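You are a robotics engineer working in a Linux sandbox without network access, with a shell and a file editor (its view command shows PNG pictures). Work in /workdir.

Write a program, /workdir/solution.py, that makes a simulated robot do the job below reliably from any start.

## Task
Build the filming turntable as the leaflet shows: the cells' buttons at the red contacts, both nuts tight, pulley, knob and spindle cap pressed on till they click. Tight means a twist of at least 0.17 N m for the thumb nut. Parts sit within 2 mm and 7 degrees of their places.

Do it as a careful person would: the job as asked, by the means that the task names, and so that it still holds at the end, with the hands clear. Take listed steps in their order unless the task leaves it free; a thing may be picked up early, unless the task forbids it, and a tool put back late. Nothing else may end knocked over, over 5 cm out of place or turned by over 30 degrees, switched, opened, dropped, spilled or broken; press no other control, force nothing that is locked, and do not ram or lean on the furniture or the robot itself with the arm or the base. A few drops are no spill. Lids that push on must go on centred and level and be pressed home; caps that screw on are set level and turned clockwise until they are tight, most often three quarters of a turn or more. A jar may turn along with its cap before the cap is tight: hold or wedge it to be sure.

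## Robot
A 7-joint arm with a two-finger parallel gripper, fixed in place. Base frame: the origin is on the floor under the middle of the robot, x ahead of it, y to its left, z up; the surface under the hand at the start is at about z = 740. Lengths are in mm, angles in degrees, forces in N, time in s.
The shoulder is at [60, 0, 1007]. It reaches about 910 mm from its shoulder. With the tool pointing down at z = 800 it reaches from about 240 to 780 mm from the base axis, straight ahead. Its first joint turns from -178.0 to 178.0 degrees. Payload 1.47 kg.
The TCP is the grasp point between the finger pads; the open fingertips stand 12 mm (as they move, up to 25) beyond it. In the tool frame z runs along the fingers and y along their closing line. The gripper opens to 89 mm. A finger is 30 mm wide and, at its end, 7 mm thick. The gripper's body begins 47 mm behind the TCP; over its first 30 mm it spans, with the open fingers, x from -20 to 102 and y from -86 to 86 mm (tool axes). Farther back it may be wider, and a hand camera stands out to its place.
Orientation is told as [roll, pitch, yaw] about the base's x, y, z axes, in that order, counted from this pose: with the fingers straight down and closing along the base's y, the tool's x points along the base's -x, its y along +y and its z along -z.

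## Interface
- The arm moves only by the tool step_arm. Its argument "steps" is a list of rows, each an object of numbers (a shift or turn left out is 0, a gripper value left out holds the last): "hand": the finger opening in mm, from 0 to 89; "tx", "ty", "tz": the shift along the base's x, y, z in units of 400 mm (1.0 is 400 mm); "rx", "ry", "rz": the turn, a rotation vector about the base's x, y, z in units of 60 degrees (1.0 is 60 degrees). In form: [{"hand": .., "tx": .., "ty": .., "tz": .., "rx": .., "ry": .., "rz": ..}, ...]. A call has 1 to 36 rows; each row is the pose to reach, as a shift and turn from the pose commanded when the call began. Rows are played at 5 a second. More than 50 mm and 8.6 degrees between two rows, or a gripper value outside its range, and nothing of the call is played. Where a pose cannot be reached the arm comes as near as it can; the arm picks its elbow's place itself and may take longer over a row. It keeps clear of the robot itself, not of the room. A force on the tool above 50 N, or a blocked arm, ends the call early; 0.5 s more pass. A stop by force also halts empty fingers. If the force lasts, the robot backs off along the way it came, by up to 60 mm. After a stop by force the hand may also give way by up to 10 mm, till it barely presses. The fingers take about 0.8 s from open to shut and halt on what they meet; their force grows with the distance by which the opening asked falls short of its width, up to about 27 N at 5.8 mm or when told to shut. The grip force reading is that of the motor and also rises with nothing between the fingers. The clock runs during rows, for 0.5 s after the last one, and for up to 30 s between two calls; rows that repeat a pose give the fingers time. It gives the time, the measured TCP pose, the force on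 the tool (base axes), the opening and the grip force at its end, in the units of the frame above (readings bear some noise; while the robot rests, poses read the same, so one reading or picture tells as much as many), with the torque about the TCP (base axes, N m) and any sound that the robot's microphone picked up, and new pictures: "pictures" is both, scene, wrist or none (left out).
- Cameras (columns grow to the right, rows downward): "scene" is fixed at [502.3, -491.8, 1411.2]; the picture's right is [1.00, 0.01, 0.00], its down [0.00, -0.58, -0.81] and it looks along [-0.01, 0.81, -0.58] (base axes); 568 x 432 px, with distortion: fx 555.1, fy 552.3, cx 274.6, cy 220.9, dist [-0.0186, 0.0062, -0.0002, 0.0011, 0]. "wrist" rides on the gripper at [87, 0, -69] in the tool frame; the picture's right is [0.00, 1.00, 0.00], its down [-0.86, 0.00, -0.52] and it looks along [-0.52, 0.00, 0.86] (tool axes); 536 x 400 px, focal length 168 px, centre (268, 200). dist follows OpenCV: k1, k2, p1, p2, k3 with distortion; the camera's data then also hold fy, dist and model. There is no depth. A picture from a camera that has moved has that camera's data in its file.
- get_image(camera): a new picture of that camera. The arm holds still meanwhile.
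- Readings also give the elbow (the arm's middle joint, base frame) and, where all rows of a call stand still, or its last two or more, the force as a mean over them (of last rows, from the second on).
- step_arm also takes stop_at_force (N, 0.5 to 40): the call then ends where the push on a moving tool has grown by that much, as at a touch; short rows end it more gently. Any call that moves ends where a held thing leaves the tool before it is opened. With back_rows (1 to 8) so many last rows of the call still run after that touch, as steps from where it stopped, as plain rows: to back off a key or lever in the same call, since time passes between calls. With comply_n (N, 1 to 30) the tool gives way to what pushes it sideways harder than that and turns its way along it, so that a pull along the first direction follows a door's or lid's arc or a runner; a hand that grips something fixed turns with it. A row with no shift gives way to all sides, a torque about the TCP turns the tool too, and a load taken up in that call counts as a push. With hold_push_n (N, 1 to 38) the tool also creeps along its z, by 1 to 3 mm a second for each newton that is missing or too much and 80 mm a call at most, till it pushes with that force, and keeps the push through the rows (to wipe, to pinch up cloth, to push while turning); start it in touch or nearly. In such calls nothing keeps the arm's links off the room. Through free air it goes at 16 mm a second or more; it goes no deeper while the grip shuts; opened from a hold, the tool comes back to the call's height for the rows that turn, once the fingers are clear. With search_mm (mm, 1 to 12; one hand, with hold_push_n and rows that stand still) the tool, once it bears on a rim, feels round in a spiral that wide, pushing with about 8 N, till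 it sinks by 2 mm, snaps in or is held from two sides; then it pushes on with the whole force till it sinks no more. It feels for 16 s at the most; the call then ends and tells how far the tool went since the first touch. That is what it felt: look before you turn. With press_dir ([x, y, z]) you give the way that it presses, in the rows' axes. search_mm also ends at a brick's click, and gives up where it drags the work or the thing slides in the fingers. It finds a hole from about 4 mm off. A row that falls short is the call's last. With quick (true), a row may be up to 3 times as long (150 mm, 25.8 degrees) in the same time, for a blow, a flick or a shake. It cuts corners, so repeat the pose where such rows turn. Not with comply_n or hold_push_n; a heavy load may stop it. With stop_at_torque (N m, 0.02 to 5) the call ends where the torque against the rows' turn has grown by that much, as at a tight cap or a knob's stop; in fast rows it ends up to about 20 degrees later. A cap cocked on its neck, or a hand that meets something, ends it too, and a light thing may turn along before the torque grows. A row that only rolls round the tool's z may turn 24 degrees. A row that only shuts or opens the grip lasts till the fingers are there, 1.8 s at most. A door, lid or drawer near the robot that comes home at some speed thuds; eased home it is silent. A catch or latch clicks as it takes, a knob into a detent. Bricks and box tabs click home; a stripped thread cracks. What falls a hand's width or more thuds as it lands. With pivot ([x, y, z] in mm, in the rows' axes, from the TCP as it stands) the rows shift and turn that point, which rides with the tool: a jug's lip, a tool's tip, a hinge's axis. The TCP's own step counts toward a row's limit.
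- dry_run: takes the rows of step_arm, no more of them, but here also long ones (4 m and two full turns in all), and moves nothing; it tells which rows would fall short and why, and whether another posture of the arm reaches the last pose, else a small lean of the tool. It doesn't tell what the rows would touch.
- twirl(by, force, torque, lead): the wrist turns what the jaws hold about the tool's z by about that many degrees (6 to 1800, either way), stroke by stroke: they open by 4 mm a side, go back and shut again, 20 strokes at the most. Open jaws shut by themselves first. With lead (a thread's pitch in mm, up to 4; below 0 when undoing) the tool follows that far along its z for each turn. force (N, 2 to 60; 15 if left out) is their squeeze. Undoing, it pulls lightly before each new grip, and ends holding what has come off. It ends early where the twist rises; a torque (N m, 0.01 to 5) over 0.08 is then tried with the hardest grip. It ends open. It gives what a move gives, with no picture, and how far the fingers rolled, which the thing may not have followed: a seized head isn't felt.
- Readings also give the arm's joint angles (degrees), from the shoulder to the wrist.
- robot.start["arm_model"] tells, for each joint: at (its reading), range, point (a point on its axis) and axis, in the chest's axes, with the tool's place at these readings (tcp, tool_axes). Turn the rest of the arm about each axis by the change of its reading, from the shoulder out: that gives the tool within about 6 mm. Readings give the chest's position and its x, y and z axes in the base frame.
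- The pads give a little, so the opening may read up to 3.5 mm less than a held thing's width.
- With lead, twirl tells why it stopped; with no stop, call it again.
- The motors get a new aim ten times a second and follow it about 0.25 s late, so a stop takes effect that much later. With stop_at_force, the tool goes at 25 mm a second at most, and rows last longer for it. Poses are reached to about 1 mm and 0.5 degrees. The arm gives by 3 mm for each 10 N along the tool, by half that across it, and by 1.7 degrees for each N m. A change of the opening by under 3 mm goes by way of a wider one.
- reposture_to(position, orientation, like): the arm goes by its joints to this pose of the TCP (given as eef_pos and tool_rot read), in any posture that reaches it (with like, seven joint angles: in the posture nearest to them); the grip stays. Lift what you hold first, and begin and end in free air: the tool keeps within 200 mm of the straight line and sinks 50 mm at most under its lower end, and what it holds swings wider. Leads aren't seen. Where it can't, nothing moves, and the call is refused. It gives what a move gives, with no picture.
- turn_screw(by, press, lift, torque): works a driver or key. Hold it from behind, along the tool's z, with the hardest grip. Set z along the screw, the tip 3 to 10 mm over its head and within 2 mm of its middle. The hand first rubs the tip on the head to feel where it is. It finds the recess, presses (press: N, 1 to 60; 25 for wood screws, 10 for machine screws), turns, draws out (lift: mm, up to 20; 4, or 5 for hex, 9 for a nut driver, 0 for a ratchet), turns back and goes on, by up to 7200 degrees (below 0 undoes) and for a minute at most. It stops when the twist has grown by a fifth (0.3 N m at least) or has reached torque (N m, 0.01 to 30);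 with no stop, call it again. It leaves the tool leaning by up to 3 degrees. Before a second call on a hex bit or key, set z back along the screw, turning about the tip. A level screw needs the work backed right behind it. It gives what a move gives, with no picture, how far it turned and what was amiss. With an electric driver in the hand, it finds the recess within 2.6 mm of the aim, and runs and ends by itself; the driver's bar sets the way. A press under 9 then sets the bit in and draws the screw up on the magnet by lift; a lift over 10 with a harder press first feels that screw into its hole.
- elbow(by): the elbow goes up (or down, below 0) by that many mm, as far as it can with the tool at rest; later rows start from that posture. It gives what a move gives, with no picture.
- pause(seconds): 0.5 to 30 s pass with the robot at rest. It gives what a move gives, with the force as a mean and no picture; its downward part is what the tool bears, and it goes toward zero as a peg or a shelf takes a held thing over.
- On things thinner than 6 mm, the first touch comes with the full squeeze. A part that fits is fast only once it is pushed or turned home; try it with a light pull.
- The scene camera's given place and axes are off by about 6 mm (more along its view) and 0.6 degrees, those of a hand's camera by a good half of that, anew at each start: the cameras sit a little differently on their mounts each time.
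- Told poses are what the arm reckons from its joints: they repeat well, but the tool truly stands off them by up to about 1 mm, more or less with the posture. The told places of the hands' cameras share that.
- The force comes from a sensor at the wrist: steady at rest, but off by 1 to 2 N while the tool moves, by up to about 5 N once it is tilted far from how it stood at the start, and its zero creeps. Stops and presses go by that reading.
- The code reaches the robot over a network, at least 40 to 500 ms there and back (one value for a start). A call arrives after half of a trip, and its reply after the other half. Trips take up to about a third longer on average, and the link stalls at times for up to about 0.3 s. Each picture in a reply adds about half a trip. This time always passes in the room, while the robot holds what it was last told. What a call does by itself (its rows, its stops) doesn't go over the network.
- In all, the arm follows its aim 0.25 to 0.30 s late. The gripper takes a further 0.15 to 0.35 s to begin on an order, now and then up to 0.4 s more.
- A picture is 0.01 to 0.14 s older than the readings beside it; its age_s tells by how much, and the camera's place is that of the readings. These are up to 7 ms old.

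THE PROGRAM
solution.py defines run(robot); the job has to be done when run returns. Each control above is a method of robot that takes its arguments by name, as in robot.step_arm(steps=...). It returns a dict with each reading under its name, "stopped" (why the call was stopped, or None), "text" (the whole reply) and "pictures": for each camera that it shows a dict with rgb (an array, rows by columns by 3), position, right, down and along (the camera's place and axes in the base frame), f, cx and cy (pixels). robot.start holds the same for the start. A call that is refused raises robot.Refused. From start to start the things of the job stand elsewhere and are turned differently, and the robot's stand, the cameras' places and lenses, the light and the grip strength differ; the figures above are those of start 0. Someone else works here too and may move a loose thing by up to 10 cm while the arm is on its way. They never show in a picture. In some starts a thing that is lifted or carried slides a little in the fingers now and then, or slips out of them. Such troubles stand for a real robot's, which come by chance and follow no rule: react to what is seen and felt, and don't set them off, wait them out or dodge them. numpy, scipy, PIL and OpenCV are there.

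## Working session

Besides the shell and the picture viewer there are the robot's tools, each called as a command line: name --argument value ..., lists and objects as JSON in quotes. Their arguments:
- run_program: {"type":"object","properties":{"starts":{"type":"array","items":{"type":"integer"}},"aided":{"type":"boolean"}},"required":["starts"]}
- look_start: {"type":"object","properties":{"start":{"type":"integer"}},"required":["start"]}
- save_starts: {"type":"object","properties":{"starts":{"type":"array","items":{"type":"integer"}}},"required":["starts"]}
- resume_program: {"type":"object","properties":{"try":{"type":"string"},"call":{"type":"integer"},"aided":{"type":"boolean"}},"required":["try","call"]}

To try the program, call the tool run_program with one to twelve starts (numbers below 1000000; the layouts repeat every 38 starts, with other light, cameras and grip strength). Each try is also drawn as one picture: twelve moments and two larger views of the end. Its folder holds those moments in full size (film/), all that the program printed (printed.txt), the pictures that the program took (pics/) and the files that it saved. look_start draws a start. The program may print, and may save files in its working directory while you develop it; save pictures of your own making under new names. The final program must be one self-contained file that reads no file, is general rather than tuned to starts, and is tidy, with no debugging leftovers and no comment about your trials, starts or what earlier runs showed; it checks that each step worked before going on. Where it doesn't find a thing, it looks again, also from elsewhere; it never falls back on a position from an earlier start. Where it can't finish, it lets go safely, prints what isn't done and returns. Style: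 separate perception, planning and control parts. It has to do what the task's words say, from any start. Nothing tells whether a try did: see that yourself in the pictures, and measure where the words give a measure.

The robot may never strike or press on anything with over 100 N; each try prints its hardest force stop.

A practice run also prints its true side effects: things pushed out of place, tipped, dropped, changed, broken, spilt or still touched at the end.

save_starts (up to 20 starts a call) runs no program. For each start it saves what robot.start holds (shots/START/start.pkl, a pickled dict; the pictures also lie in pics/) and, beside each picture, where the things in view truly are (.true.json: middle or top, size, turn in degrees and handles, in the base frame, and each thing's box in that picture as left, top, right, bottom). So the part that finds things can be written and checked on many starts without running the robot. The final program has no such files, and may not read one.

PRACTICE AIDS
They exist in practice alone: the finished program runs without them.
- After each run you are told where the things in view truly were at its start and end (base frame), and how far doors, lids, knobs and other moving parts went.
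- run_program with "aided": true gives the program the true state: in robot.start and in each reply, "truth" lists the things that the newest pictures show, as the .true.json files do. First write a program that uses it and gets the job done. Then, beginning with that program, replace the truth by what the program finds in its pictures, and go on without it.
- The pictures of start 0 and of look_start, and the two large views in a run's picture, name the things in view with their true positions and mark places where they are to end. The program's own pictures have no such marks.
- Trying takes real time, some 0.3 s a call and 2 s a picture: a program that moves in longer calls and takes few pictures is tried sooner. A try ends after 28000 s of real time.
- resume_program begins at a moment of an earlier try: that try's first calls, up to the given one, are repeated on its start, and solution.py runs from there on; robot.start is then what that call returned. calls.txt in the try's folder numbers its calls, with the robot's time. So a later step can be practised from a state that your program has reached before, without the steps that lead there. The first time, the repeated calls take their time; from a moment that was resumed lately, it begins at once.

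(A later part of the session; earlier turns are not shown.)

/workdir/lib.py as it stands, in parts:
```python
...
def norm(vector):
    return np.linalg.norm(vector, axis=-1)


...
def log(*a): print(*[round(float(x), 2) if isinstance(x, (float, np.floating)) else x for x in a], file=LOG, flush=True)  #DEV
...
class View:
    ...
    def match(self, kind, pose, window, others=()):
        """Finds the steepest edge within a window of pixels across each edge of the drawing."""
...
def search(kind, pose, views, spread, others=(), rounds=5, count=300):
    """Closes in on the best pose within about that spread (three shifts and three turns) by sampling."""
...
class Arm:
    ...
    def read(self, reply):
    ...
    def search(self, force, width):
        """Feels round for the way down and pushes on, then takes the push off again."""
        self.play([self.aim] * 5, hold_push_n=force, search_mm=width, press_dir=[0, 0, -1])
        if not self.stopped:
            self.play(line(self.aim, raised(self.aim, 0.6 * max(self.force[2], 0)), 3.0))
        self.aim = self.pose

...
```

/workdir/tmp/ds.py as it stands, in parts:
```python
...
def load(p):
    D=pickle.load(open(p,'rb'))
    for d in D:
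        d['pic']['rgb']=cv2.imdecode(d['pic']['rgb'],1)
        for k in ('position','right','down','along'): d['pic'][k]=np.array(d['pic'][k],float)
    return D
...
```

```bash
cd /workdir; tmp/sm.sh $(cd runs; ls -d 031_*) | sed 's/RAW[^;]*out of reach[^;]*row 1[^0-9][^;]*;\?//g' | cut -c1-330 | grep -v '| *$'
```

```text
### 031_start190 table 739.6  grip 21.4
   | RAW out of reach, approached as far as the arm can: row 1
  cell 74.1 call 22 | d[-0.33, 1.53, -0.2]S ; d[-0.41, 1.58, -0.2]S
  cell 146.8 call 38 | d[0.02, 1.39, -0.17]S
  cover 189.6 call 54 | draw ; d[0.4, 0.25, 11.8]
  thumb nut 267.3 call 77 | N2232:27s,51,5s,0s stops3
  thumb nut 413.0 call 126 | N2248:28s,19s,51,6s stops3
  control board 601.1 call 189 | move aside control board ; stage 19.2 ; peck [0.9 0. 0. ] 6.9 ; peck [0.45 0.78 0. ] 6.7 ; peck [-0.45 0.78 0. ] 6.9
  motor 688.1 call 223 | peck [-0.9 0. 0. ] 5.39 ; peck [ 0.45 -0.78 0. ] 5.29 ; peck [0.45 0.78 0. ] 5.39 ; d[-0.07, 0.37, 5.59] ; d[1.62, -0.14, -1.01]
### 031_start193 table 740.3  grip 27.7
  thumb nut 242.8 call 68 | N2271:98s,51,47s,14s stops3
  thumb nut 430.4 call 131 | !! trouble  row 17: the held thing left the tool call 139 ; LOST thumb nut from [505.29 228.76 740.3 ] at [543.8 466.9 827.5] call 143 [([59.0, 680.0, 757.0], 0)] ; stage 13.0 ; N2245:4s,51,8s,7s stops3
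  motor 795.1 call 266 |  peck [-0.9 0. 0. ] 5.92 ; peck [ 0.45 -0.78 0. ] 6.12 ; peck [0.45 0.78 0. ] 6.02
  pulley 882.0 call 304 | slide 11.5 0 0.52 still [0.25] best 11.5 0 ; d[-0.35, 0.1, -7.03] ; d[-0.35, 0.38, -9.33] ; d[3.35, -3.13, -12.83] ; d[3.2, -2.0, -13.03] ; d[2.49, -1.3, -14.93] ; d[2.06, -0.31, -15.03] ; !! trouble the pulley does not go home call 320 ; slide 8.5 0 0.94 still [-0.03] best 8.5 0 
  idler wheel 1049.5 call 357 | RAW out of reach, approached as far as the arm can: row 1
  spindle cap 1285.1 call 443 | d[-1.38, 0.86, 0.8]S ; d[-1.38, 0.86, 0.8]S
  riser 1324.1 call 459 | slide 5.0 0 0.86 still [0.16] best 5.0 0 0 ; d[-1.36, 0.85, 10.5]
### 031_start196 table 740.7  grip 27.9
   | RAW out of reach, approached as far as the arm can: row 1
  cell 74.5 call 22 | RAW out of reach, approached as far as the arm can: row 1
  cell 150.4 call 39 | d[-0.03, 0.49, 7.61]
  cover 193.7 call 55 | slide 1.5 0 0.84 still [0.72] best 2.75 -2 ; d[0.53, 0.31, -1.4] ; RAW out of reach, approached as far as the arm can: row 1
  thumb nut 240.2 call 71 | N2233:101s,51,6s,3s stops3
  thumb nut 420.8 call 134 | !! trouble the fingers did not close on the thumb nut as they should call 141 ; LOST thumb nut from [264.82 229.96 740.7 ] at [264.3 230.2 767.3] call 144 [([78.0, 637.0, 757.0], 0)] ; d[-0.67, 0.11, 8.1] ; N2193:60s,28s,0s,0s stops4
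  control board 690.6 call 240 | !! trouble the control board has left the fingers call 248 ; LOST control board from [502.26 308.66 748.7 ] at [406. 366.2 812.4] call 252 [([403.0, 365.0, 776.0], 15)] ; move aside control board ; stage 4.3  ; slide 1.0 0 0.76 still [0.65] best 1.0 0 0
  motor 819.7 call 282 | slide 0.75 0 0.46 still [0.34] best 0.75 0 ; peck [-0.9 0. 0. ] 5.45 ; peck [ 0.45 -0.78 0. ] 5.35 ; peck [0.45 0.78 0. ] 5.65 ; d[0.02, 0.87, 5.35]
  idler wheel 990.2 call 350 | RAW out of reach, approached as far as the arm can: row 1
  ball 1074.8 call 380 | ex[0.0, 0.11, 0.35] 0.42/0.43
  ball 1155.5 call 408 | ex[0.83, -0.83, -2.58] 0.5/0.28
  platter 1190.5 call 422 | RAW out of reach, approached as far as the arm can: row 1
  riser 1266.0 call 453 |  d[-0.12, 0.45, 10.3] ; d[1.48, 2.79, 0.5]
### 031_start200 table 740.2  grip 27.9
   |  RAW out of reach, approached as far as the arm can: row 1
  thumb nut 265.0 call 71 | N2201:23s,27s,1s,0s stops4
  thumb nut 415.9 call 120 | N2256:33s,45s,30s,0s stops4
  control board 622.4 call 183 |    move aside control board ; stage 15.4 ; RAW out of reach, approached as far as the arm can: row 1
  motor 790.0 call 234 | peck [-0.9 0. 0. ] 6.0
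  pulley 868.0 call 267 | slide 1.5 0 0.82 still [0.59] best 1.5 0 0
  idler wheel 945.8 call 296 | slide 1.0 0 0.74 still [0.61] best 1.25 0  ; d[0.9, 0.59, 14.29] ; d[-1.85, 1.22, -1.31]
  ball 987.4 call 311 | slide 8.5 0 0.35 still [0.1] best 8.75 0 0
  ball 1071.3 call 339 | ex[0.03, -0.74, -0.52] 0.63/0.5
  platter 1147.3 call 367 | !! trouble the platter is no longer where it was call 370 ; not there [572.54 5.76 740.2 ]
### 031_start204 table 740.4  grip 27.8
   | RAW out of reach, approached as far as the arm can: row 1
  thumb nut 234.6 call 68 | N2196:18s,29s,0s,0s stops4
  thumb nut 376.4 call 117 | N2226:63s,26s,33s,3s stops4
  control board 609.8 call 210 | move aside control board ; stage 3.53
  motor 685.2 call 238 | peck [-0.9 0. 0. ] 5.88 ; peck [ 0.45 -0.78 0. ] 5.88 ; peck [0.45 0.78 0. ] 5.88 ; RAW out of reach, approached as far as the arm can: row 1
  idler wheel 847.1 call 305 | !! trouble  row 13: the held thing left the tool call 313 ; LOST idler wheel from [204.82 636.39 740.4 ] at [346.5 549.3 845.3] call 317 [([265.0, 606.0, 747.0], 0), ([456.0, 424.0, 775.0], 
  ball 965.5 call 347 | slide 0.75 0 0.57 still [0.38] best 0.75 0
  ball 1004.7 call 361 | ex[0.53, -0.4, -0.0] 0.59/0.48
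  ball 1045.8 call 375 | slide 1.75 0 0.83 still [0.5] best 2.0 0 0
### 031_start207 table 740.3  grip 27.8
   |   RAW out of reach, approached as far as the arm can: row 1
  thumb nut 244.3 call 70 | d[1.36, 0.16, 5.6] ; N2193:28s,16s,0s,0s stops4
  thumb nut 393.4 call 119 | d[1.43, 0.21, 6.3] ; N2216:55s,12s,1s,0s stops4
  thrust bearing 544.5 call 168 | slide 1.0 0 0.67 still [0.58] best 1.0 0 0 ; d[0.85, -0.29, 45.6]
  control board 583.5 call 183 | move aside control board ; stage 5.31 ; slide 10.0 -14 0.62 still [0.13] best 11.0 ; slide 3.0 0 0.66 still [0.4] best 3.0 0 0. ; d[0.23, 0.43, 4.1] ; !! trouble the control board does not go home call 208 ;  slide 1.5 0 0.64 still [0.53] best 2.25 -2 ; RAW out of reach, approached as far as the 
  idler wheel 882.0 call 292 | d[-0.06, 0.84, 15.41] ; RAW out of reach, approached as far as the arm can: row 1
  ball 967.6 call 322 | slide 11.75 0 0.39 still [0.05] best 11.75
  ball 1057.2 call 350 | !! trouble the ball is no longer where it was call 353 ; !! trouble the ball is no longer where it was call 359 ; d[-0.15, 1.31, 3.84]
  spindle cap 1189.9 call 390 | d[-0.38, 0.7, 7.5] ; d[-0.38, 0.7, 7.5] ; d[1.69, 0.16, 0.9]S ; d[1.69, 0.16, 0.9]S ; d[1.69, 0.16, 0.9]S
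  riser 1229.8 call 406 | d[-0.31, 0.29, 10.2]
### 031_start210 table 740.0  grip 28.1
   | RAW out of reach, approached as far as the arm can: row 1
  cover 199.5 call 54 | draw
  thumb nut 268.3 call 76 | N2202:30s,23s,0s,0s stops4
  thumb nut 420.6 call 125 | move aside ball ; stage 0.49 ; d[-0.76, 0.49, 4.4] ; N2128:67s,51,51,42s stops2
  idler wheel 907.8 call 303 | d[-0.49, 0.66, -4.0]
  ball 948.4 call 317 | slide 7.0 0 0.24 still [-0.06] best 9.0 0  ; ex[0.31, 0.0, -0.03] 0.44/0.41
  ball 992.6 call 331 | ex[0.14, -0.09, -0.46] 0.42/0.34
  ball 1034.2 call 345 | ex[0.72, -0.82, -2.44] 0.48/0.35
  ball 1075.4 call 359 | d[-0.63, 1.39, 3.5] ; ex[0.53, -0.57, -0.09] 0.35/0.25
  spindle cap 1152.0 call 387 | d[-1.51, -0.11, 0.7]S ; d[-1.42, -0.16, 0.7]S
  riser 1192.1 call 403 | !! trouble  row 14: the held thing left the tool call 411 ; LOST riser from [212.77 696.97 740. ] at [356.7 626.2 852.8] call 415 [([404.0, 625.0, 757.0], 180)] ; move aside riser ; stage 31.5 ;   move aside riser ; stage 11.5 ; RAW out of reach, approached as far as the arm can: row 3 (row 3: joint 6 a
### 031_start212 table 741.2  grip 28.4
   | RAW out of reach, approached as far as the arm can: row 1
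  thumb nut 243.0 call 69 | N2187:22s,13s,1s,0s stops4
  thumb nut 385.5 call 118 | not there [425.31 101.55 741.2 ] ; move aside control board ; stage 4.98 ; N2213:35s,24s,3s,0s stops4
  control board 626.4 call 199 | !! trouble the control board has left the fingers call 207 ; LOST control board from [432.86 279.82 741.2 ] at [438.4 398.6 812.5] call 211 [([437.0, 398.0, 769.0], 0)] ; !! in place [-0.41 0.42 -0.43]
  motor 691.4 call 217 | peck [-0.9 0. 0. ] 6.3 ; peck [ 0.45 -0.78 0. ] 6.5
  pulley 776.7 call 252 | slide 7.5 0 0.87 still [0.59] best 7.5 0 0 ; d[-0.5, 0.38, -6.3] ; d[-0.85, 0.29, -7.5]S ; d[-0.77, 0.09, -7.3]S
### 031_start217 table 740.1  grip 26.5
   | RAW out of reach, approached as far as the arm can: row 1
  cell 72.5 call 22 | d[-0.3, 1.61, 0.1]S ; d[-0.3, 1.61, 0.1]S
  cell 144.7 call 38 | d[-0.22, 1.52, 5.3]
  thumb nut 225.6 call 68 | N2232:72s,51,5s,2s stops3
  thumb nut 414.9 call 147 | N2348:138s,51,9s,7s stops3
  control board 603.7 call 210 | move aside control board ; stage 3.54
  motor 677.8 call 238 | peck [-0.9 0. 0. ] 6.3 ; peck [ 0.45 -0.78 0. ] 6.2 ; peck [0.45 0.78 0. ] 6.1 ; d[-0.0, 1.06, 6.1] ; RAW out of reach, approached as far as the arm can: row 1
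  pulley 782.4 call 278 | d[0.6, -0.15, 8.0] ; d[0.6, -0.15, 8.0]
  idler wheel 858.7 call 308 | d[-0.27, 0.69, 15.2] ; d[0.2, 1.62, -0.8]
  ball 973.5 call 351 | ex[0.05, -0.68, -1.35] 0.58/0.47
  ball 1010.8 call 365 | slide 6.75 0 0.23 still [0.09] best 6.75 0 ; ex[0.21, -0.77, -0.89] 0.63/0.51
  riser 1122.4 call 409 |  d[-0.47, 1.59, 0.5]
### 031_start221 table 740.3  grip 27.7
   |    RAW out of reach, approached as far as the arm can: row 1
  thumb nut 247.2 call 71 | N2243:78s,51,10s,7s stops3
  thumb nut 431.9 call 134 | N2244:71s,28s,36s,2s stops4
  pulley 784.7 call 256 | slide 0.75 0 0.62 still [0.45] best 0.75 0
  platter 1069.2 call 355 | RAW out of reach, approached as far as the arm can: row 1
### 031_start223 table 740.3  grip 27.8
  thumb nut 228.5 call 67 | N2293:70s,51,25s,0s stops3
  thumb nut 386.7 call 116 | N2299:31s,51,36s,2s stops3
  thrust bearing 589.9 call 197 | move aside ball ; stage 0.51
  motor 718.0 call 241 | peck [-0.9 0. 0. ] 6.1 ; peck [ 0.45 -0.78 0. ] 5.9
  ball 951.6 call 333 | slide 7.5 0 0.05 still [-0.13] best 7.5 0  ; ex[0.4, -0.36, -1.43] 0.64/0.53
  platter 1070.0 call 375 | slide 1.5 0 0.92 still [0.77] best 1.5 0 0
  spindle cap 1108.0 call 389 | d[-1.1, 1.36, -1.1]S
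### 031_start226 table 740.6  grip 28.1
   | RAW out of reach, approached as far as the arm can: row 1
  cover 189.9 call 54 | draw
  thumb nut 252.4 call 75 | N2222:63s,28s,28s,0s stops4
  thumb nut 509.4 call 154 | N2235:12s,29s,17s,15s stops4
  motor 857.8 call 263 | peck [-0.9 0. 0. ] 6.07 ; peck [ 0.45 -0.78 0. ] 6.07
  pulley 938.1 call 298 | !! trouble the fingers did not close on the pulley as they should call 305 ; LOST pulley from [455.69 442.38 740.6 ] at [462.5 449. 767.8] call 308 [([405.0, 472.0, 746.0], 0)]
  ball 1121.6 call 367 | slide 10.5 0 0.16 still [-0.11] best 10.5 
  riser 1315.7 call 439 | d[-0.63, 1.15, 9.3]
```

```bash
cd /workdir; ls runs/031_start210; head -c 1500 runs/031_start210/calls.txt; echo; sed -n '418,440p' runs/031_start210/calls.txt | cut -c1-400; python - <<'E'
import pickle
s=pickle.load(open('shots/0/start.pkl','rb'))
import pprint; pprint.pprint(s['arm_model'])
E
```

```text
calls.txt
film
film.png
log.txt
pics
printed.txt
solution.py
state00.pkl
state01.pkl
state02.pkl
state03.pkl
state04.pkl
state05.pkl
state06.pkl
state07.pkl
state08.pkl
state09.pkl
state10.pkl
state11.pkl
state12.pkl
state13.pkl
state14.pkl
state15.pkl
state16.pkl
state17.pkl
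state18.pkl
1 2.3 s step_arm
2 7.1 s step_arm
3 14.0 s step_arm
4 17.6 s step_arm
5 21.2 s step_arm
6 24.8 s step_arm
7 28.4 s step_arm
8 30.0 s elbow
9 35.6 s step_arm
10 38.6 s step_arm
11 43.9 s step_arm
12 47.6 s step_arm
13 54.4 s step_arm
14 56.8 s step_arm
15 59.3 s step_arm
16 61.7 s step_arm
17 64.2 s step_arm
18 66.8 s step_arm
19 69.4 s step_arm
20 71.8 s step_arm
21 74.4 s step_arm
22 77.0 s step_arm
23 111.3 s step_arm
24 113.5 s step_arm
25 118.8 s step_arm
26 121.1 s step_arm
27 124.4 s step_arm
28 126.0 s step_arm
29 128.0 s step_arm
30 131.8 s step_arm
31 134.4 s step_arm
32 138.2 s step_arm
33 141.8 s step_arm
34 144.0 s step_arm
35 145.5 s step_arm
36 147.7 s step_arm
37 149.6 s step_arm
38 154.0 s step_arm
39 157.4 s step_arm
40 159.6 s step_arm
41 163.9 s step_arm
42 165.5 s step_arm
43 168.9 s step_arm
44 170.7 s step_arm
45 172.6 s step_arm
46 177.3 s step_arm
47 179.7 s step_arm
48 183.6 s step_arm
49 187.1 s step_arm
50 188.9 s step_arm
51 190.3 s step_arm
52 192.5 s step_arm
53 195.1 s step_arm
54 199.5 s step_arm
55 203.0 s step_arm
56 205.2 s step_arm
57 210.8 s step_arm
58 214.6 s step_arm
59 220.5 s step_arm
60 221.9 s step_arm
61 224.1 s step_arm
62 226.9 s step_arm
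63 229.1 s step_arm
64 234.2 s step_arm
65 236.3 s step_arm
66 239.7 s step_arm
67 241.8 s step_arm
68 243.8 s step_arm
69 249.6 s step_arm
70 251.6 s step_arm
71 254.1 s step_arm
72 258.5 s step_arm
73 260.1 s step_arm
74 262.2 s step_arm
75 266.1 s step_arm
76 268.3 s step_arm
77 271.7 s step_
418 1233.4 s step_arm
419 1235.5 s step_arm
420 1238.5 s step_arm
421 1240.6 s step_arm
422 1257.5 s step_arm
423 1259.5 s step_arm
424 1263.6 s step_arm
425 1265.9 s step_arm
426 1267.9 s step_arm
427 1275.3 s step_arm
428 1277.7 s step_arm
429 1281.0 s step_arm
430 1282.6 s step_arm
431 1284.8 s step_arm
432 1286.2 s elbow
433 1289.4 s step_arm
434 1291.4 s elbow
435 1293.2 s step_arm
436 1296.4 s step_arm
437 1298.6 s step_arm
438 1303.7 s step_arm
439 1306.6 s step_arm
440 1309.5 s step_arm
{'at': [23.05, 1.53, 7.18, 112.17, -0.21, 66.36, -149.69],
 'axis': [[0.0, 0.0, 1.0],
          [-0.3915, 0.9202, 0.0],
          [0.0245, 0.0104, 0.9996],
          [-0.5034, 0.864, 0.0033],
          [0.7906, 0.4622, -0.4017],
          [-0.5047, 0.8633, 0.0],
          [-0.0006, -0.0004, -1.0]],
 'point': [[60.0, 0.0, 0.0],
           [60.0, 0.0, 0.0],
           [67.2, 3.1, 292.9],
           [112.5, 29.5, 291.5],
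           [410.3, 203.2, 224.9],
           [410.3, 203.2, 224.9],
           [475.9, 241.6, 127.9]],
 'range': [[-175.0, 175.0],
           [-116.0, 118.0],
           [-175.0, 175.0],
           [-3.0, 181.0],
           [-175.0, 175.0],
           [-95.0, 178.0],
           [-175.0, 175.0]],
 'slides': [False, False, False, False, False, False, False],
 'tcp': [475.8, 241.5, -21.9],
 'tool_axes': [[-1.0, -0.0001, 0.0006],
               [-0.0001, 1.0, -0.0004],
               [-0.0006, -0.0004, -1.0]]}
```

```bash
cd /workdir; echo 193; awk '/^== pulley/{f=1} /^== drive/{f=0} f' runs/031_start193/log.txt | cut -c1-250 | head -70; echo 210 nut; awk '/^== thumb nut 420/{f=1} /^== thrust/{f=0} f' runs/031_start210/log.txt | grep -E 'stroke|depth|TRUTH|slide|pull|exam|gripped' | cut -c1-200
```

```text
193
== pulley 882.0 call 304
     884.7 P96 [303.9 356.4 812.2] w 88.9 0.0 F [-0.1  1.1 -0.1] T [-0.16  0.02 -0.01] 
     886.7 P97 [245.  390.1 812.4] w 88.9 0.1 F [ 0.1  1.  -0.2] T [-0.14  0.05 -0.01] 
  seen spindle cap [280.46 462.13 740.3 ] [ 0.71 -0.11  0.  ] 0.88 0
  seen ball [304.22 491.67 740.3 ] [ 0.18 -1.65  0.  ] 0.41 0
  seen pulley [316.75 447.69 740.3 ] [ 0.14 -0.52  0.  ] 0.86 0
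  plan 3.59 [525.09  60.16 767.97  -0.     0.    -0.16] [647.27  54.58 794.97   0.     0.    80.07] [-9.    0.   27.67] 12
     889.5 P98 [320.9 455.6 795.7] w 33.4 0.1 F [-0.1  0.9 -0.1] T [-0.14  0.02  0.  ] 
  last look 0.86 0.77
  TRUTH drive pulley [-0.68  1.28 -0.3 ] yaw 74 tilt 0
     891.8  [320.9 455.6 795.7] w 19.8 0.0 F [-0.1  0.9 -0.1] T [-0.14  0.03  0.  ] 
     895.2  [320.6 455.7 768.4] w 19.8 0.1 F [ 0.1  0.8 -0.1] T [-0.12  0.06 -0.01] 
     896.8 P99 [320.6 455.7 768.4] w 11.8 28.2 F [ 0.1  1.  -0.1] T [-0.14  0.06  0.  ] 
  gripped [0.23 0.68 0.46] width 11.8 12
     898.6  [321.  455.5 788.1] w 11.8 27.5 F [-0.1  1.1 -0.3] T [-0.16  0.03  0.  ] 
     902.6 P100 [434.9 527.4 818.9] w 12.2 28.1 F [ 0.1  1.  -0.2] T [-0.14  0.05  0.  ] 
  slide 11.5 0 0.52 still [0.25] best 11.5 0 0.52
  TRUTH drive pulley [ 5.75  8.9  -2.77] yaw 82 tilt 2
  shows base [0.78 0.95] [0.1  0.12 0.  ]
  base [ 0.22 -0.13 -0.27] -0.09 [0.66 0.7  0.79]
     904.6  [434.8 527.2 821.2] w 12.2 27.9 F [-0.2  1.  -0.3] T [-0.14  0.02 -0.01] 
     909.1  [435.  527.1 799.9] w 12.2 27.4 F [-0.3  1.  -0.1] T [-0.14  0.    0.  ] 
  depth [-0.35  0.1  -7.03] []
     911.4  [435.2 527.3 797.6] w 12.2 28.0 F [-1.2 -0.2  5.4] T [-0.13  0.11  0.  ] 
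  depth [-0.35  0.38 -9.33] []
     925.0  [435.3 522.2 794.1] w 12.2 28.0 F [ 0.2  2.  -0.1] T [-0.13  0.02 -0.02] stopped in row 5: it sank and bears again, or is held from two sides;  the tool went since the first touch: [0.2, -5.1, -3.7]
  depth [  3.35  -3.13 -12.83] []
     927.3  [436.  523.1 793.9] w 12.2 27.8 F [-2.1 -0.4  8.7] T [-0.25  0.06 -0.01] 
  depth [  3.2   -2.   -13.03] []
     944.2  [436.  524.5 791.8] w 12.2 27.5 F [-2.8 -2.   8.8] T [-0.21  0.07 -0.02]  the tool went since the first touch: [-0.1, 1.4, -1.6]
     945.3  [436.  524.1 792. ] w 12.2 27.7 F [0.2 1.1 2. ] T [-0.14  0.   -0.02] 
  depth [  2.49  -1.3  -14.93] []
     947.7  [436.4 525.1 791.9] w 12.2 27.6 F [-2.1 -1.7 10.5] T [-0.25  0.05 -0.02] 
  depth [  2.06  -0.31 -15.03] []
!! trouble the pulley does not go home call 320
     950.2  [435.3 524.  814.5] w 12.2 28.1 F [ 0.   1.2 -0.5] T [-0.17  0.03 -0.02] 
     955.0 P101 [376.  429.5 810.1] w 12.2 27.9 F [ 0.1  1.1 -0.5] T [-0.17  0.05 -0.01] 
  slide 8.5 0 0.94 still [-0.03] best 8.5 0 0.94
  TRUTH drive pulley [ 5.35 10.08  2.02] yaw 83 tilt 2
     957.5  [375.9 429.8 786.7] w 12.2 27.6 F [0.2 0.8 0. ] T [-0.12  0.06 -0.01] 
     962.7  [375.9 430.1 766.5] w 12.2 27.9 F [-0.3  0.9  0.5] T [-0.15  0.   -0.02] stopped in row 21: the force on the tool changed by as much as was ask
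     964.2  [375.9 430.1 766.4] w 16.7 0.1 F [-0.2  1.1  0.1] T [-0.16  0.01 -0.01] 
     966.3  [376.  430.  801.7] w 16.7 0.0 F [-0.1  1.  -0.1] T [-0.15  0.03 -0.02] 
     968.2 P102 [419.9 432.5 870.8] w 88.9 0.1 F [-0.4  1.2 -0.2] T [-0.18 -0.03 -0.01] 
     970.5 P103 [350.5 482.  870.8] w 88.9 0.0 F [ 0.2  0.7 -0.3] T [-0.11  0.05 -0.01] 
  shows base [0.81 0.95] [-0.06 -0.1   0.  ]
     973.1 P104 [348.5 332.9 811.4] w 88.9 0.0 F [-0.3  1.1  0. ] T [-0.16 -0.01 -0.02] 
     975.2 P105 [293.7 372.9 811.4] w 88.9 0.0 F [ 0.2  0.8 -0.2] T [-0.12  0.05 -0.01] 
  seen pulley [377.03 431.1  740.3 ] [5.17 8.76 0.  ] 0.86 0
  plan 3.62 [544.07  53.77 767.97  -0.    -0.     6.23] [647.29  54.56 794.97   0.     0.    80.01] [-9.    0.   27.67] 12
     978.0 P106 [381.  438.8 795.3] w 33.4 0.0 F [0.  1.1 0. ] T [-0.17  0.03 -0.02] 
  last look 0.87 0.79
  TRUTH drive pulley [ 0.02  0.83 -0.3 ] yaw 83 tilt 0
     979.9  [380.9 438.8 795.3] w 19.8 0.0 F [ 0.   1.1 -0.1] T [-0.16  0.03 -0.01] 
     983.2  [381.4 439.  767.3] w 19.8 0.2 F [-0.4  0.9 -0.2] T [-0.15 -0.04 -0.01] 
     985.0 P107 [381.4 439.  767.5] w 12.2 27.5 F [-0.5  1.   0. ] T [-0.18 -0.05 -0.01] 
  gripped [-0.04 -0.   -0.48] width 12.2 12
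     986.9  [380.7 438.6 787.5] w 12.2 27.5 F [-0.2  0.9 -0.3] T [-0.14  0.   -0.01] 
     990.9 P108 [434.8 527.6 818. ] w 12.2 27.9 F [-0.3  0.9 -0.3] T [-0.13 -0.01 -0.01] 
  slide 0.0 0 0.71 still [0.71] best 0.0 0 0.71
  TRUTH drive pulley [ 0.74  0.38 -0.82] yaw 83 tilt 1
  shows base [0.74 0.95] [-0.04  0.36  0.  ]
  base [-0.07 -0.08 -0.25] 0.0 [0.65 0.72 0.76]
     993.4  [434.7 527.  807.3] w 12.2 27.6 F [ 0.   0.9 -0.2] T [-0.14  0.02 -0.01] 
     997.3  [434.9 527.3 794.6] w 12.2 27.5 F [-0.4  0.8  0.9] T [-0.17  0.01  0.  ] stopped in row 16: the force on the tool changed by as much as was ask heard: snap
  depth [-0.28  0.25  0.12] ['snap']
  depth [-0.28  0.25  0.12] ['snap']
     999.8  [434.8 527.3 794.6] w 12.2 28.3 F [-0.4  0.7  0.5] T [-0.11  0.02 -0.02] stopped in row 8: the force on the tool changed by as much as was aske
  depth [-0.35  0.18  0.12] ['snap']
     1001.3  [434.8 527.3 794.6] w 16.7 0.1 F [ 0.   1.  -0.1] T [-0.15  0.03 -0.02] 
210 nut
  TRUTH steel ball [ 26.41 -29.07 -12.85] yaw -79 tilt 0
  TRUTH steel ball [-0.59  0.93  0.15] yaw 138 tilt 0
  gripped [-0.2   0.14  0.38] width 16.0 16
  slide 0.0 0 0.88 still [0.88] best 0.0 0 0.88
  TRUTH steel ball [-0.15  0.11 -0.05] yaw 137 tilt 3
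  gripped [ 0.19 -0.19  0.17] width 24.5 25
  slide 0.0 0 0.15 still [0.15] best 6.0 0 0.2
  depth [0.26 0.27 7.1 ] []
  depth [-0.76  0.49  4.4 ] []
  strokes 0 75 20.0
  stroke 0.0 0.0 75.4 0.03 [-1.5 -1.7  2.6] 
  pull [ 2.9  1.8 -5.1] 0.6
  stroke 75.4 0.1 75.1 -0.03 [ 1.  1. -1.] 
  stroke 150.4 -0.1 75.0 -0.01 [-0.5 -1.6 -0.2] 
  stroke 225.5 0.0 75.2 0.02 [ 3.9  1.8 -1.2] 
  stroke 300.7 -0.2 75.1 0.0 [ 2.6 -0.8 -2.4] 
  stroke 376.0 0.0 75.3 -0.01 [3.  0.6 1.3] 
  stroke 451.3 0.0 75.3 0.03 [ 3.6  0.4 -0.7] 
  stroke 526.6 -0.1 75.1 0.03 [ 2.2 -2.1 -0.7] 
  stroke 601.8 0.2 75.3 0.0 [ 2.4 -1.3 -0.7] 
  stroke 676.9 -0.1 75.3 -0.03 [ 2.9  0.6 -0.8] 
  stroke 752.3 0.0 75.2 -0.02 [ 2.4 -0.6  0.2] 
  stroke 827.5 -0.1 75.3 0.0 [ 2.6  2.2 -1.1] 
  stroke 902.9 0.2 75.5 0.03 [ 2.3 -2.5  0.2] 
  stroke 978.2 -0.2 75.2 0.01 [ 1.9 -1.5 -0.5] 
  stroke 1053.6 0.1 75.3 0.02 [ 0.  -2.7 -0.5] 
  stroke 1128.8 0.1 75.2 0.01 [ 1.7 -0.9 -0.4] 
  stroke 1203.9 -0.2 75.3 -0.01 [ 2.  -0.8 -0.7] 
  stroke 1279.4 -0.1 75.4 -0.03 [ 1.4 -1.3 -0.7] 
  stroke 1354.9 -0.1 75.4 -0.02 [ 2.4 -0.6 -1. ] 
  stroke 1430.4 0.2 75.2 0.02 [ 3.3  0.  -0.5] 
  stroke 1505.4 -0.0 75.2 -0.02 [-0.7 -2.   0.1] 
  stroke 1580.6 -0.1 75.3 -0.02 [ 1.8 -1.1 -0.7] 
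  stroke 1656.0 -0.1 75.2 -0.02 [ 1.8 -0.5 -0.6] 
  stroke 1731.3 0.0 75.1 -0.01 [ 2.1 -1.3 -0.7] 
  stroke 1806.4 -0.2 75.2 0.03 [-1.3 -2.7  0. ] 
  stroke 1881.8 0.2 75.5 -0.02 [ 3.4  0.7 -0.7] 
  stroke 1957.1 0.1 68.0 -0.02 [ 1.5  0.2 -0.8] stopped in row 7: the torque grew by the
  stroke 2025.0 22.7 74.4 0.04 [ 0.6  0.2 -0.7] 
  stroke 2076.7 22.8 74.5 0.02 [ 0.6 -0.2 -1.1] 
  stroke 2128.4 23.0 65.7 -0.11 [ 1.1  0.8 -0.7] stopped in row 30: the torque grew by th
  examined [ 0.02 -0.33  0.21] -0.0 score 0.65 nominal 0.66
```

```bash
cd /workdir; cat > tmp/sl.py <<'E'
import re,glob,sys,numpy as np
n=0
for f in sorted(glob.glob('runs/0[1-3][0-9]_start*/log.txt')):
    run=f.split('/')[1]
    if int(run[:3])<18: continue
    L=open(f).read().split('\n'); cur=''; pg=None; pl=None; lastP=None; t0=None
    for i,l in enumerate(L):
        if l.startswith('=='): cur=l[3:].split(' call')[0].rsplit(' ',1)[0]
        m=re.match(r'\s+[\d.]+ (P\d+) ',l)
        if m: lastP=m[1]
        if l.startswith('  gripped'): pg=lastP
        if l.startswith('  last look'):
            m=re.search(r'\[(.*?)\]',L[i+1]) if 'TRUTH' in L[i+1] else None
            t0=np.array(m[1].split(),float) if m else None
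        if l.startswith('  slide'):
            p=l.split(); T=[]
            j=i+1
            while 'TRUTH' in L[j]:
                m=re.search(r'TRUTH (.*?) \[(.*?)\].*tilt (\S+)',L[j]); T.append((m[1],np.array(m[2].split(),float),m[3])); j+=1
            if not T: continue
            n+=1
            name,v,tilt=min(T,key=lambda t:np.linalg.norm(t[1]))
            dz=v[2]-(t0[2] if t0 is not None else 0)
            if float(p[1])>2 or abs(float(p[2]))>0 or np.hypot(*v[:2])>2.6 or abs(dz)>2.2:
                print(run,pg,lastP,name,'| est',p[1],p[2],'score',p[3],'still',p[5],'| true',v,'dz %.1f'%dz,'tilt',tilt)
print(n)
E
python tmp/sl.py
```

```text
020_start48 P37 P38 cell cover | est 2.75 0 score 0.88 still [0.74] | true [ 0.29 -0.03 -3.21] dz -2.1 tilt 2
021_start111 P38 P39 steel ball | est 7.75 0 score 0.21 still [-0.08] | true [-2.91  0.95  0.41] dz 0.6 tilt 16
021_start85 P81 P82 small motor | est 3.25 0 score 0.31 still [0.09] | true [ 1.05 -0.63 -3.31] dz -3.1 tilt 3
021_start85 P81 P83 small motor | est 0.0 0 score 0.21 still [0.21] | true [ 1.8  -0.34 -3.73] dz -3.5 tilt 17
021_start85 P126 P127 drive wheel | est 2.5 0 score 0.86 still [0.63] | true [ 0.15  0.24 -2.1 ] dz -1.9 tilt 0
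021_start97 P22 P23 teal cell | est 2.5 0 score 0.71 still [0.57] | true [ 1.17 -0.26 -0.97] dz -1.3 tilt 11
021_start97 P176 P177 steel ball | est 7.5 0 score 0.28 still [-0.19] | true [0.92 0.82 2.45] dz 2.1 tilt 1
021_start98 P120 P121 steel ball | est 8.75 0 score 0.2 still [-0.13] | true [0.1  0.32 1.2 ] dz 0.2 tilt 0
023_start117 P115 P116 steel ball | est 11.75 0 score 0.27 still [0.08] | true [ 0.55 -0.62  0.29] dz -0.3 tilt 16
023_start125 P164 P165 steel ball | est 1.0 0 score 0.02 still [-0.18] | true [-0.72  0.21  2.91] dz 3.0 tilt 16
023_start125 P185 P186 steel ball | est 0.0 0 score 0.33 still [0.33] | true [-0.28  0.02  4.1 ] dz 4.2 tilt 1
023_start129 P99 P100 drive wheel | est 3.75 0 score 0.84 still [0.46] | true [-0.21 -0.9  -3.  ] dz -2.8 tilt 1
023_start129 P155 P156 walnut riser | est 3.0 0 score 0.84 still [0.45] | true [ 0.29 -0.83 -3.19] dz -3.5 tilt 0
023_start134 P79 P80 steel ball | est 0.0 0 score 0.84 still [0.84] | true [0.12 0.42 0.34] dz 13.4 tilt 1
023_start146 P91 P92 small motor | est 3.25 0 score 0.58 still [0.13] | true [-0.7   0.05 -3.27] dz -2.4 tilt 2
023_start148 P151 P152 steel ball | est 6.0 0 score 0.26 still [-0.03] | true [-0.5  -0.96  2.8 ] dz 2.5 tilt 1
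024_start134 P15 P16 steel ball | est 0.0 0 score 0.84 still [0.84] | true [0.27 0.19 0.95] dz 13.3 tilt 1
027_start153 P36 P37 cell cover | est 4.25 0 score 0.88 still [0.53] | true [-1.25 -0.69 -4.2 ] dz -4.4 tilt 1
027_start154 P121 P122 steel ball | est 10.0 0 score 0.16 still [-0.22] | true [ 0.61 -0.29  0.09] dz 0.1 tilt 2
027_start169 P36 P37 cell cover | est 5.0 0 score 0.89 still [0.44] | true [-1.06  0.17 -4.6 ] dz -4.3 tilt 0
027_start179 P155 P156 walnut riser | est 3.0 0 score 0.88 still [0.55] | true [ 0.2   1.03 -2.  ] dz -2.1 tilt 1
027_start183 P22 P23 teal cell | est 2.75 0 score 0.72 still [0.56] | true [ 0.83 -0.91 -2.52] dz -2.2 tilt 11
031_start193 P99 P100 drive pulley | est 11.5 0 score 0.52 still [0.25] | true [ 5.75  8.9  -2.77] dz -2.5 tilt 2
031_start193 P99 P101 drive pulley | est 8.5 0 score 0.94 still [-0.03] | true [ 5.35 10.08  2.02] dz 2.3 tilt 2
031_start193 P170 P171 walnut riser | est 5.0 0 score 0.86 still [0.16] | true [-0.44  1.41 -5.7 ] dz -5.4 tilt 1
031_start200 P132 P133 steel ball | est 8.5 0 score 0.35 still [0.1] | true [ 0.57 -0.23 -0.2 ] dz 0.0 tilt 1
031_start207 P66 P67 control board | est 10.0 -14 score 0.62 still [0.13] | true [ 0.09 -0.96 -5.3 ] dz -5.0 tilt 5
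031_start207 P71 P72 control board | est 3.0 0 score 0.66 still [0.4] | true [-1.33 -0.62 -0.6 ] dz -0.3 tilt 0
031_start207 P128 P129 steel ball | est 11.75 0 score 0.39 still [0.05] | true [-0.59 -0.75 -0.33] dz -0.0 tilt 8
031_start210 P55 P56 steel ball | est 0.0 0 score 0.88 still [0.88] | true [-0.15  0.11 -0.05] dz 12.8 tilt 3
031_start210 P109 P110 idler wheel | est 0.0 0 score 0.29 still [0.29] | true [0.48 1.77 4.4 ] dz 4.4 tilt 0
031_start210 P116 P117 steel ball | est 7.0 0 score 0.24 still [-0.06] | true [-0.78  0.24  1.83] dz 1.8 tilt 0
031_start210 P169 P170 walnut riser | est 0.0 0 score 0.12 still [0.12] | true [-0.76  0.25  9.47] dz 9.5 tilt 92
031_start212 P102 P103 drive pulley | est 7.5 0 score 0.87 still [0.59] | true [-0.55  0.21 -0.9 ] dz 0.3 tilt 1
031_start217 P134 P135 steel ball | est 6.75 0 score 0.23 still [0.09] | true [-0.06  0.29  0.03] dz 0.1 tilt 7
031_start223 P120 P121 steel ball | est 7.5 0 score 0.05 still [-0.13] | true [-0.46 -0.39  0.1 ] dz 0.4 tilt 0
031_start226 P124 P125 steel ball | est 10.5 0 score 0.16 still [-0.11] | true [-1.28 -0.03  1.69] dz 2.3 tilt 8
774
```

```bash
cd /workdir; cat tmp/v9.py; python - <<'E'
import glob
from PIL import Image
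def pic(run,P):
    fs=sorted(glob.glob(f'runs/{run}/pics/*wrist.png')); return Image.open(fs[P]).convert('RGB')
items=[('031_start193',99),('031_start193',100),('031_start212',102),('031_start212',103),('031_start207',66),('031_start207',67)]
W=Image.new('RGB',(3*520,2*520))
for k,(r,P) in enumerate(items):
    im=pic(r,P).crop((268-65,150,268+65,280)).resize((520,520),Image.BICUBIC)
    W.paste(im,((k//2)*520,(k%2)*520))
W.save('tmp/o.png')
E
```

```text
import sys,glob,cv2,numpy as np
run=sys.argv[1]; ks=list(map(int,sys.argv[2:]))
P=sorted(glob.glob(f'runs/{run}/pics/*_wrist.png'),key=lambda p:(len(p),p))
ims=[cv2.imread(P[k]) for k in ks]
for im,k in zip(ims,ks): cv2.putText(im,'P%d'%k,(5,18),0,.5,(0,255,255),1)
while len(ims)%2: ims.append(ims[0]*0)
cv2.imwrite('tmp/o.png',np.vstack([np.hstack(ims[i:i+2]) for i in range(0,len(ims),2)]))
```

View /workdir/tmp/o.png

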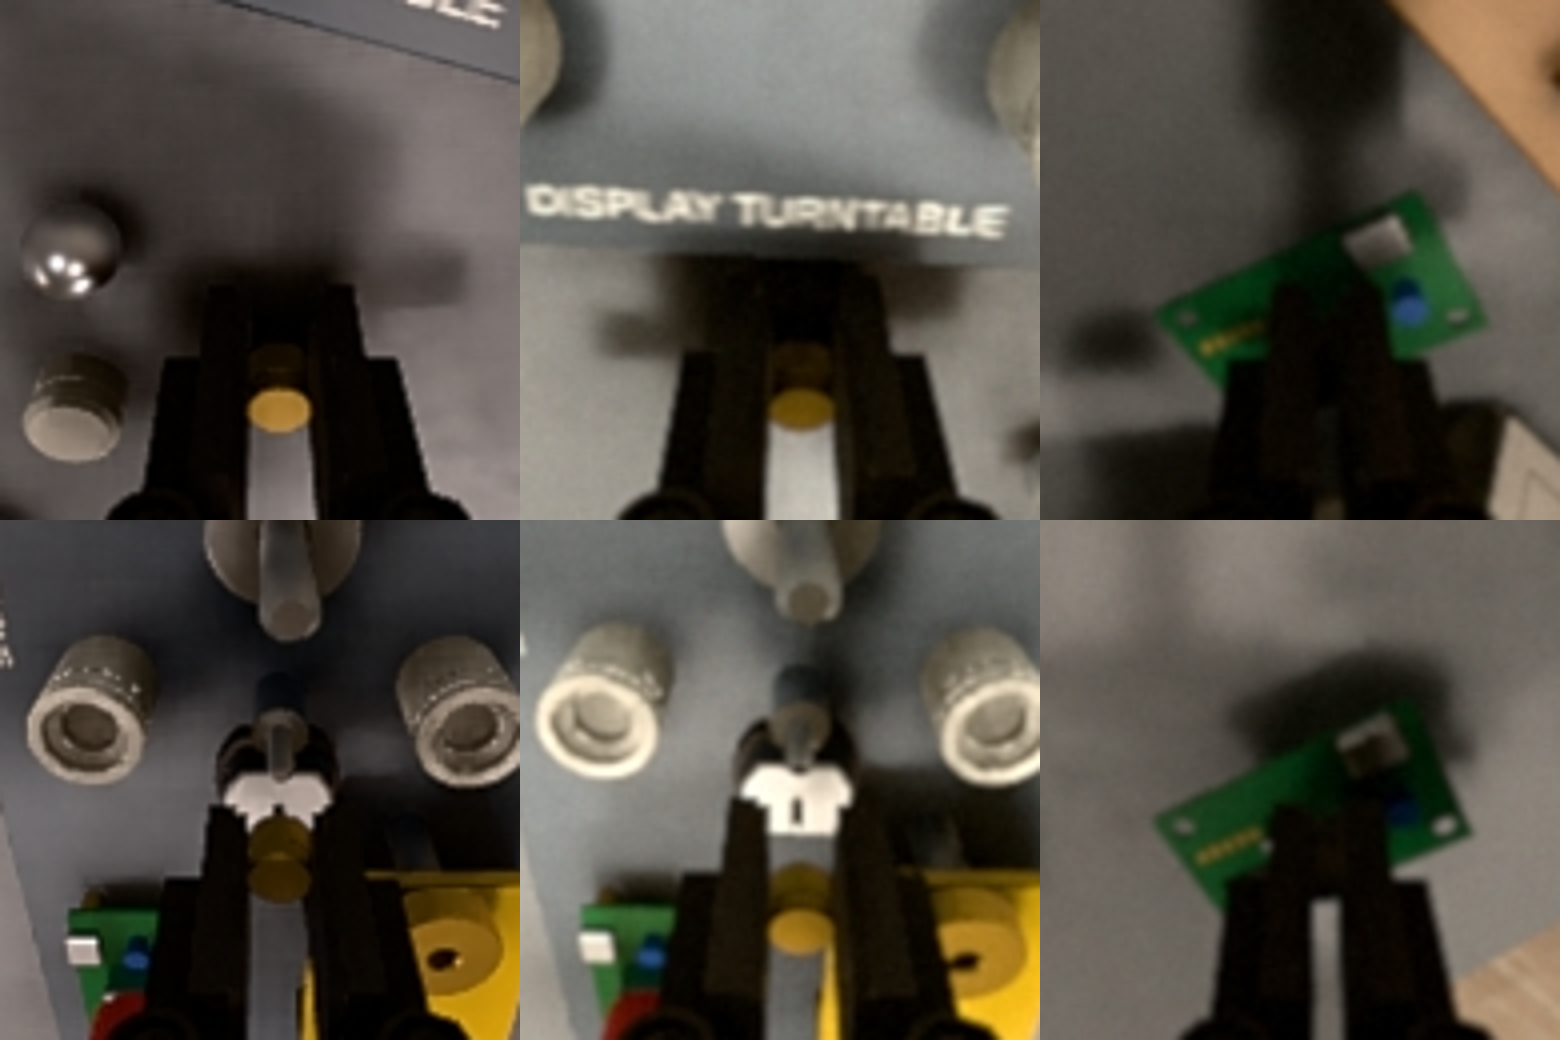

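```bash
cd /workdir; cat > solution.py <<'E'
def run(robot):
    r=robot.start
    print(r['joint angles'],r['elbow'],r['eef_pos'],r['tool_rot'])
    r=robot.step_arm(steps=[dict(tz=k*30/400) for k in range(1,6)])
    print(r['joint angles'],r['elbow'],r['eef_pos'],r['tool_rot'])
    j=r['joint angles']
    try:
        r=robot.reposture_to(position=r['eef_pos'],orientation=r['tool_rot'],like=[60,0,0,110,0,66,0])
        print(r['text'])
    except robot.Refused as e: print('refused',e)
E
```

```text
(no output)
```

resume_program --try "031_start210" --call 437 --aided true

```text
start 210: the program ran to its end; ended at 1305 s after 2 calls; force stops 0; side effects: none; picture: runs/032_start210/film.png
truly, at the start (base frame, mm): turntable base middle [495.0, 485.0, 773.0], turned -61.0 degrees; small motor middle [419.0, 355.0, 752.0], turned -115.0 degrees; idler wheel middle [228.0, 491.0, 747.0], turned -73.0 degrees; thrust bearing middle [291.0, 426.0, 744.0], turned -91.0 degrees; drive wheel middle [218.0, 582.0, 748.0], turned 140.0 degrees; steel ball middle [567.0, 175.0, 748.0], turned -79.0 degrees; steel ball middle [642.0, 155.0, 748.0], turned -116.0 degrees; steel ball middle [367.0, 401.0, 748.0], turned 134.0 degrees; steel ball middle [540.0, 205.0, 761.0], turned 138.0 degrees; cell cover middle [736.0, 364.0, 759.0], turned -47.0 degrees; control board middle [786.0, 223.0, 751.0], turned 52.0 degrees; turntable platter middle [368.0, 685.0, 747.0], turned -45.0 degrees; walnut riser middle [212.0, 698.0, 757.0], turned 37.0 degrees; drive pulley middle [370.0, 417.0, 746.0], turned -132.0 degrees; teal cell middle [628.0, 321.0, 757.0], turned -47.0 degrees; teal cell middle [685.0, 260.0, 757.0], turned -47.0 degrees
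truly, at the end (base frame, mm): turntable base middle [495.0, 484.0, 773.0], turned -61.0 degrees; cell cover middle [561.0, 435.0, 777.0], turned 118.0 degrees; control board middle [500.0, 395.0, 769.0], turned -61.0 degrees; turntable platter middle [470.0, 531.0, 791.0], turned -46.0 degrees; walnut riser middle [336.0, 474.0, 767.0], turned -29.0 degrees; teal cell middle [548.0, 429.0, 763.0], turned -61.0 degrees; thumb nut middle [540.0, 474.0, 785.0], turned 20.0 degrees; thumb nut middle [582.0, 397.0, 785.0], turned 54.0 degrees; speed knob middle [500.0, 395.0, 779.0], turned 158.0 degrees; spindle cap middle [470.0, 531.0, 806.0], turned -59.0 degrees
[89.1, 41.4, -39.9, 90.9, -150.5, -58.7, 160.9] [97.2, 224.2, 1200.1] [264.5, 415.1, 832.6] [0.2, -0.1, -120.4]
[96.5, 39.1, -58.1, 77.0, -147.5, -81.3, 160.1] [80.9, 210.0, 1216.9] [264.7, 415.5, 982.5] [0.3, -0.1, -120.4]
time: 1304.9
eef_pos: [264.4, 415.4, 982.6]
tool_rot: [0.2, -0.1, -120.5]
ft_force: [-0.4, 1.3, -0.7]
torque: [-0.2, -0.06, 0.0]
gripper_width: 88.7
grip_force: 0.2
joint angles: [71.4, -1.7, -7.4, 116.2, -0.4, 65.6, 4.7]
elbow: [80.2, 38.9, 1300.9]
chest position: [0.1, 0.1, 1007.0]
chest axes: [[1.0, 0.0, 0.0], [0.0, 1.0, 0.0], [0.0, 0.0, 1.0]]
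```

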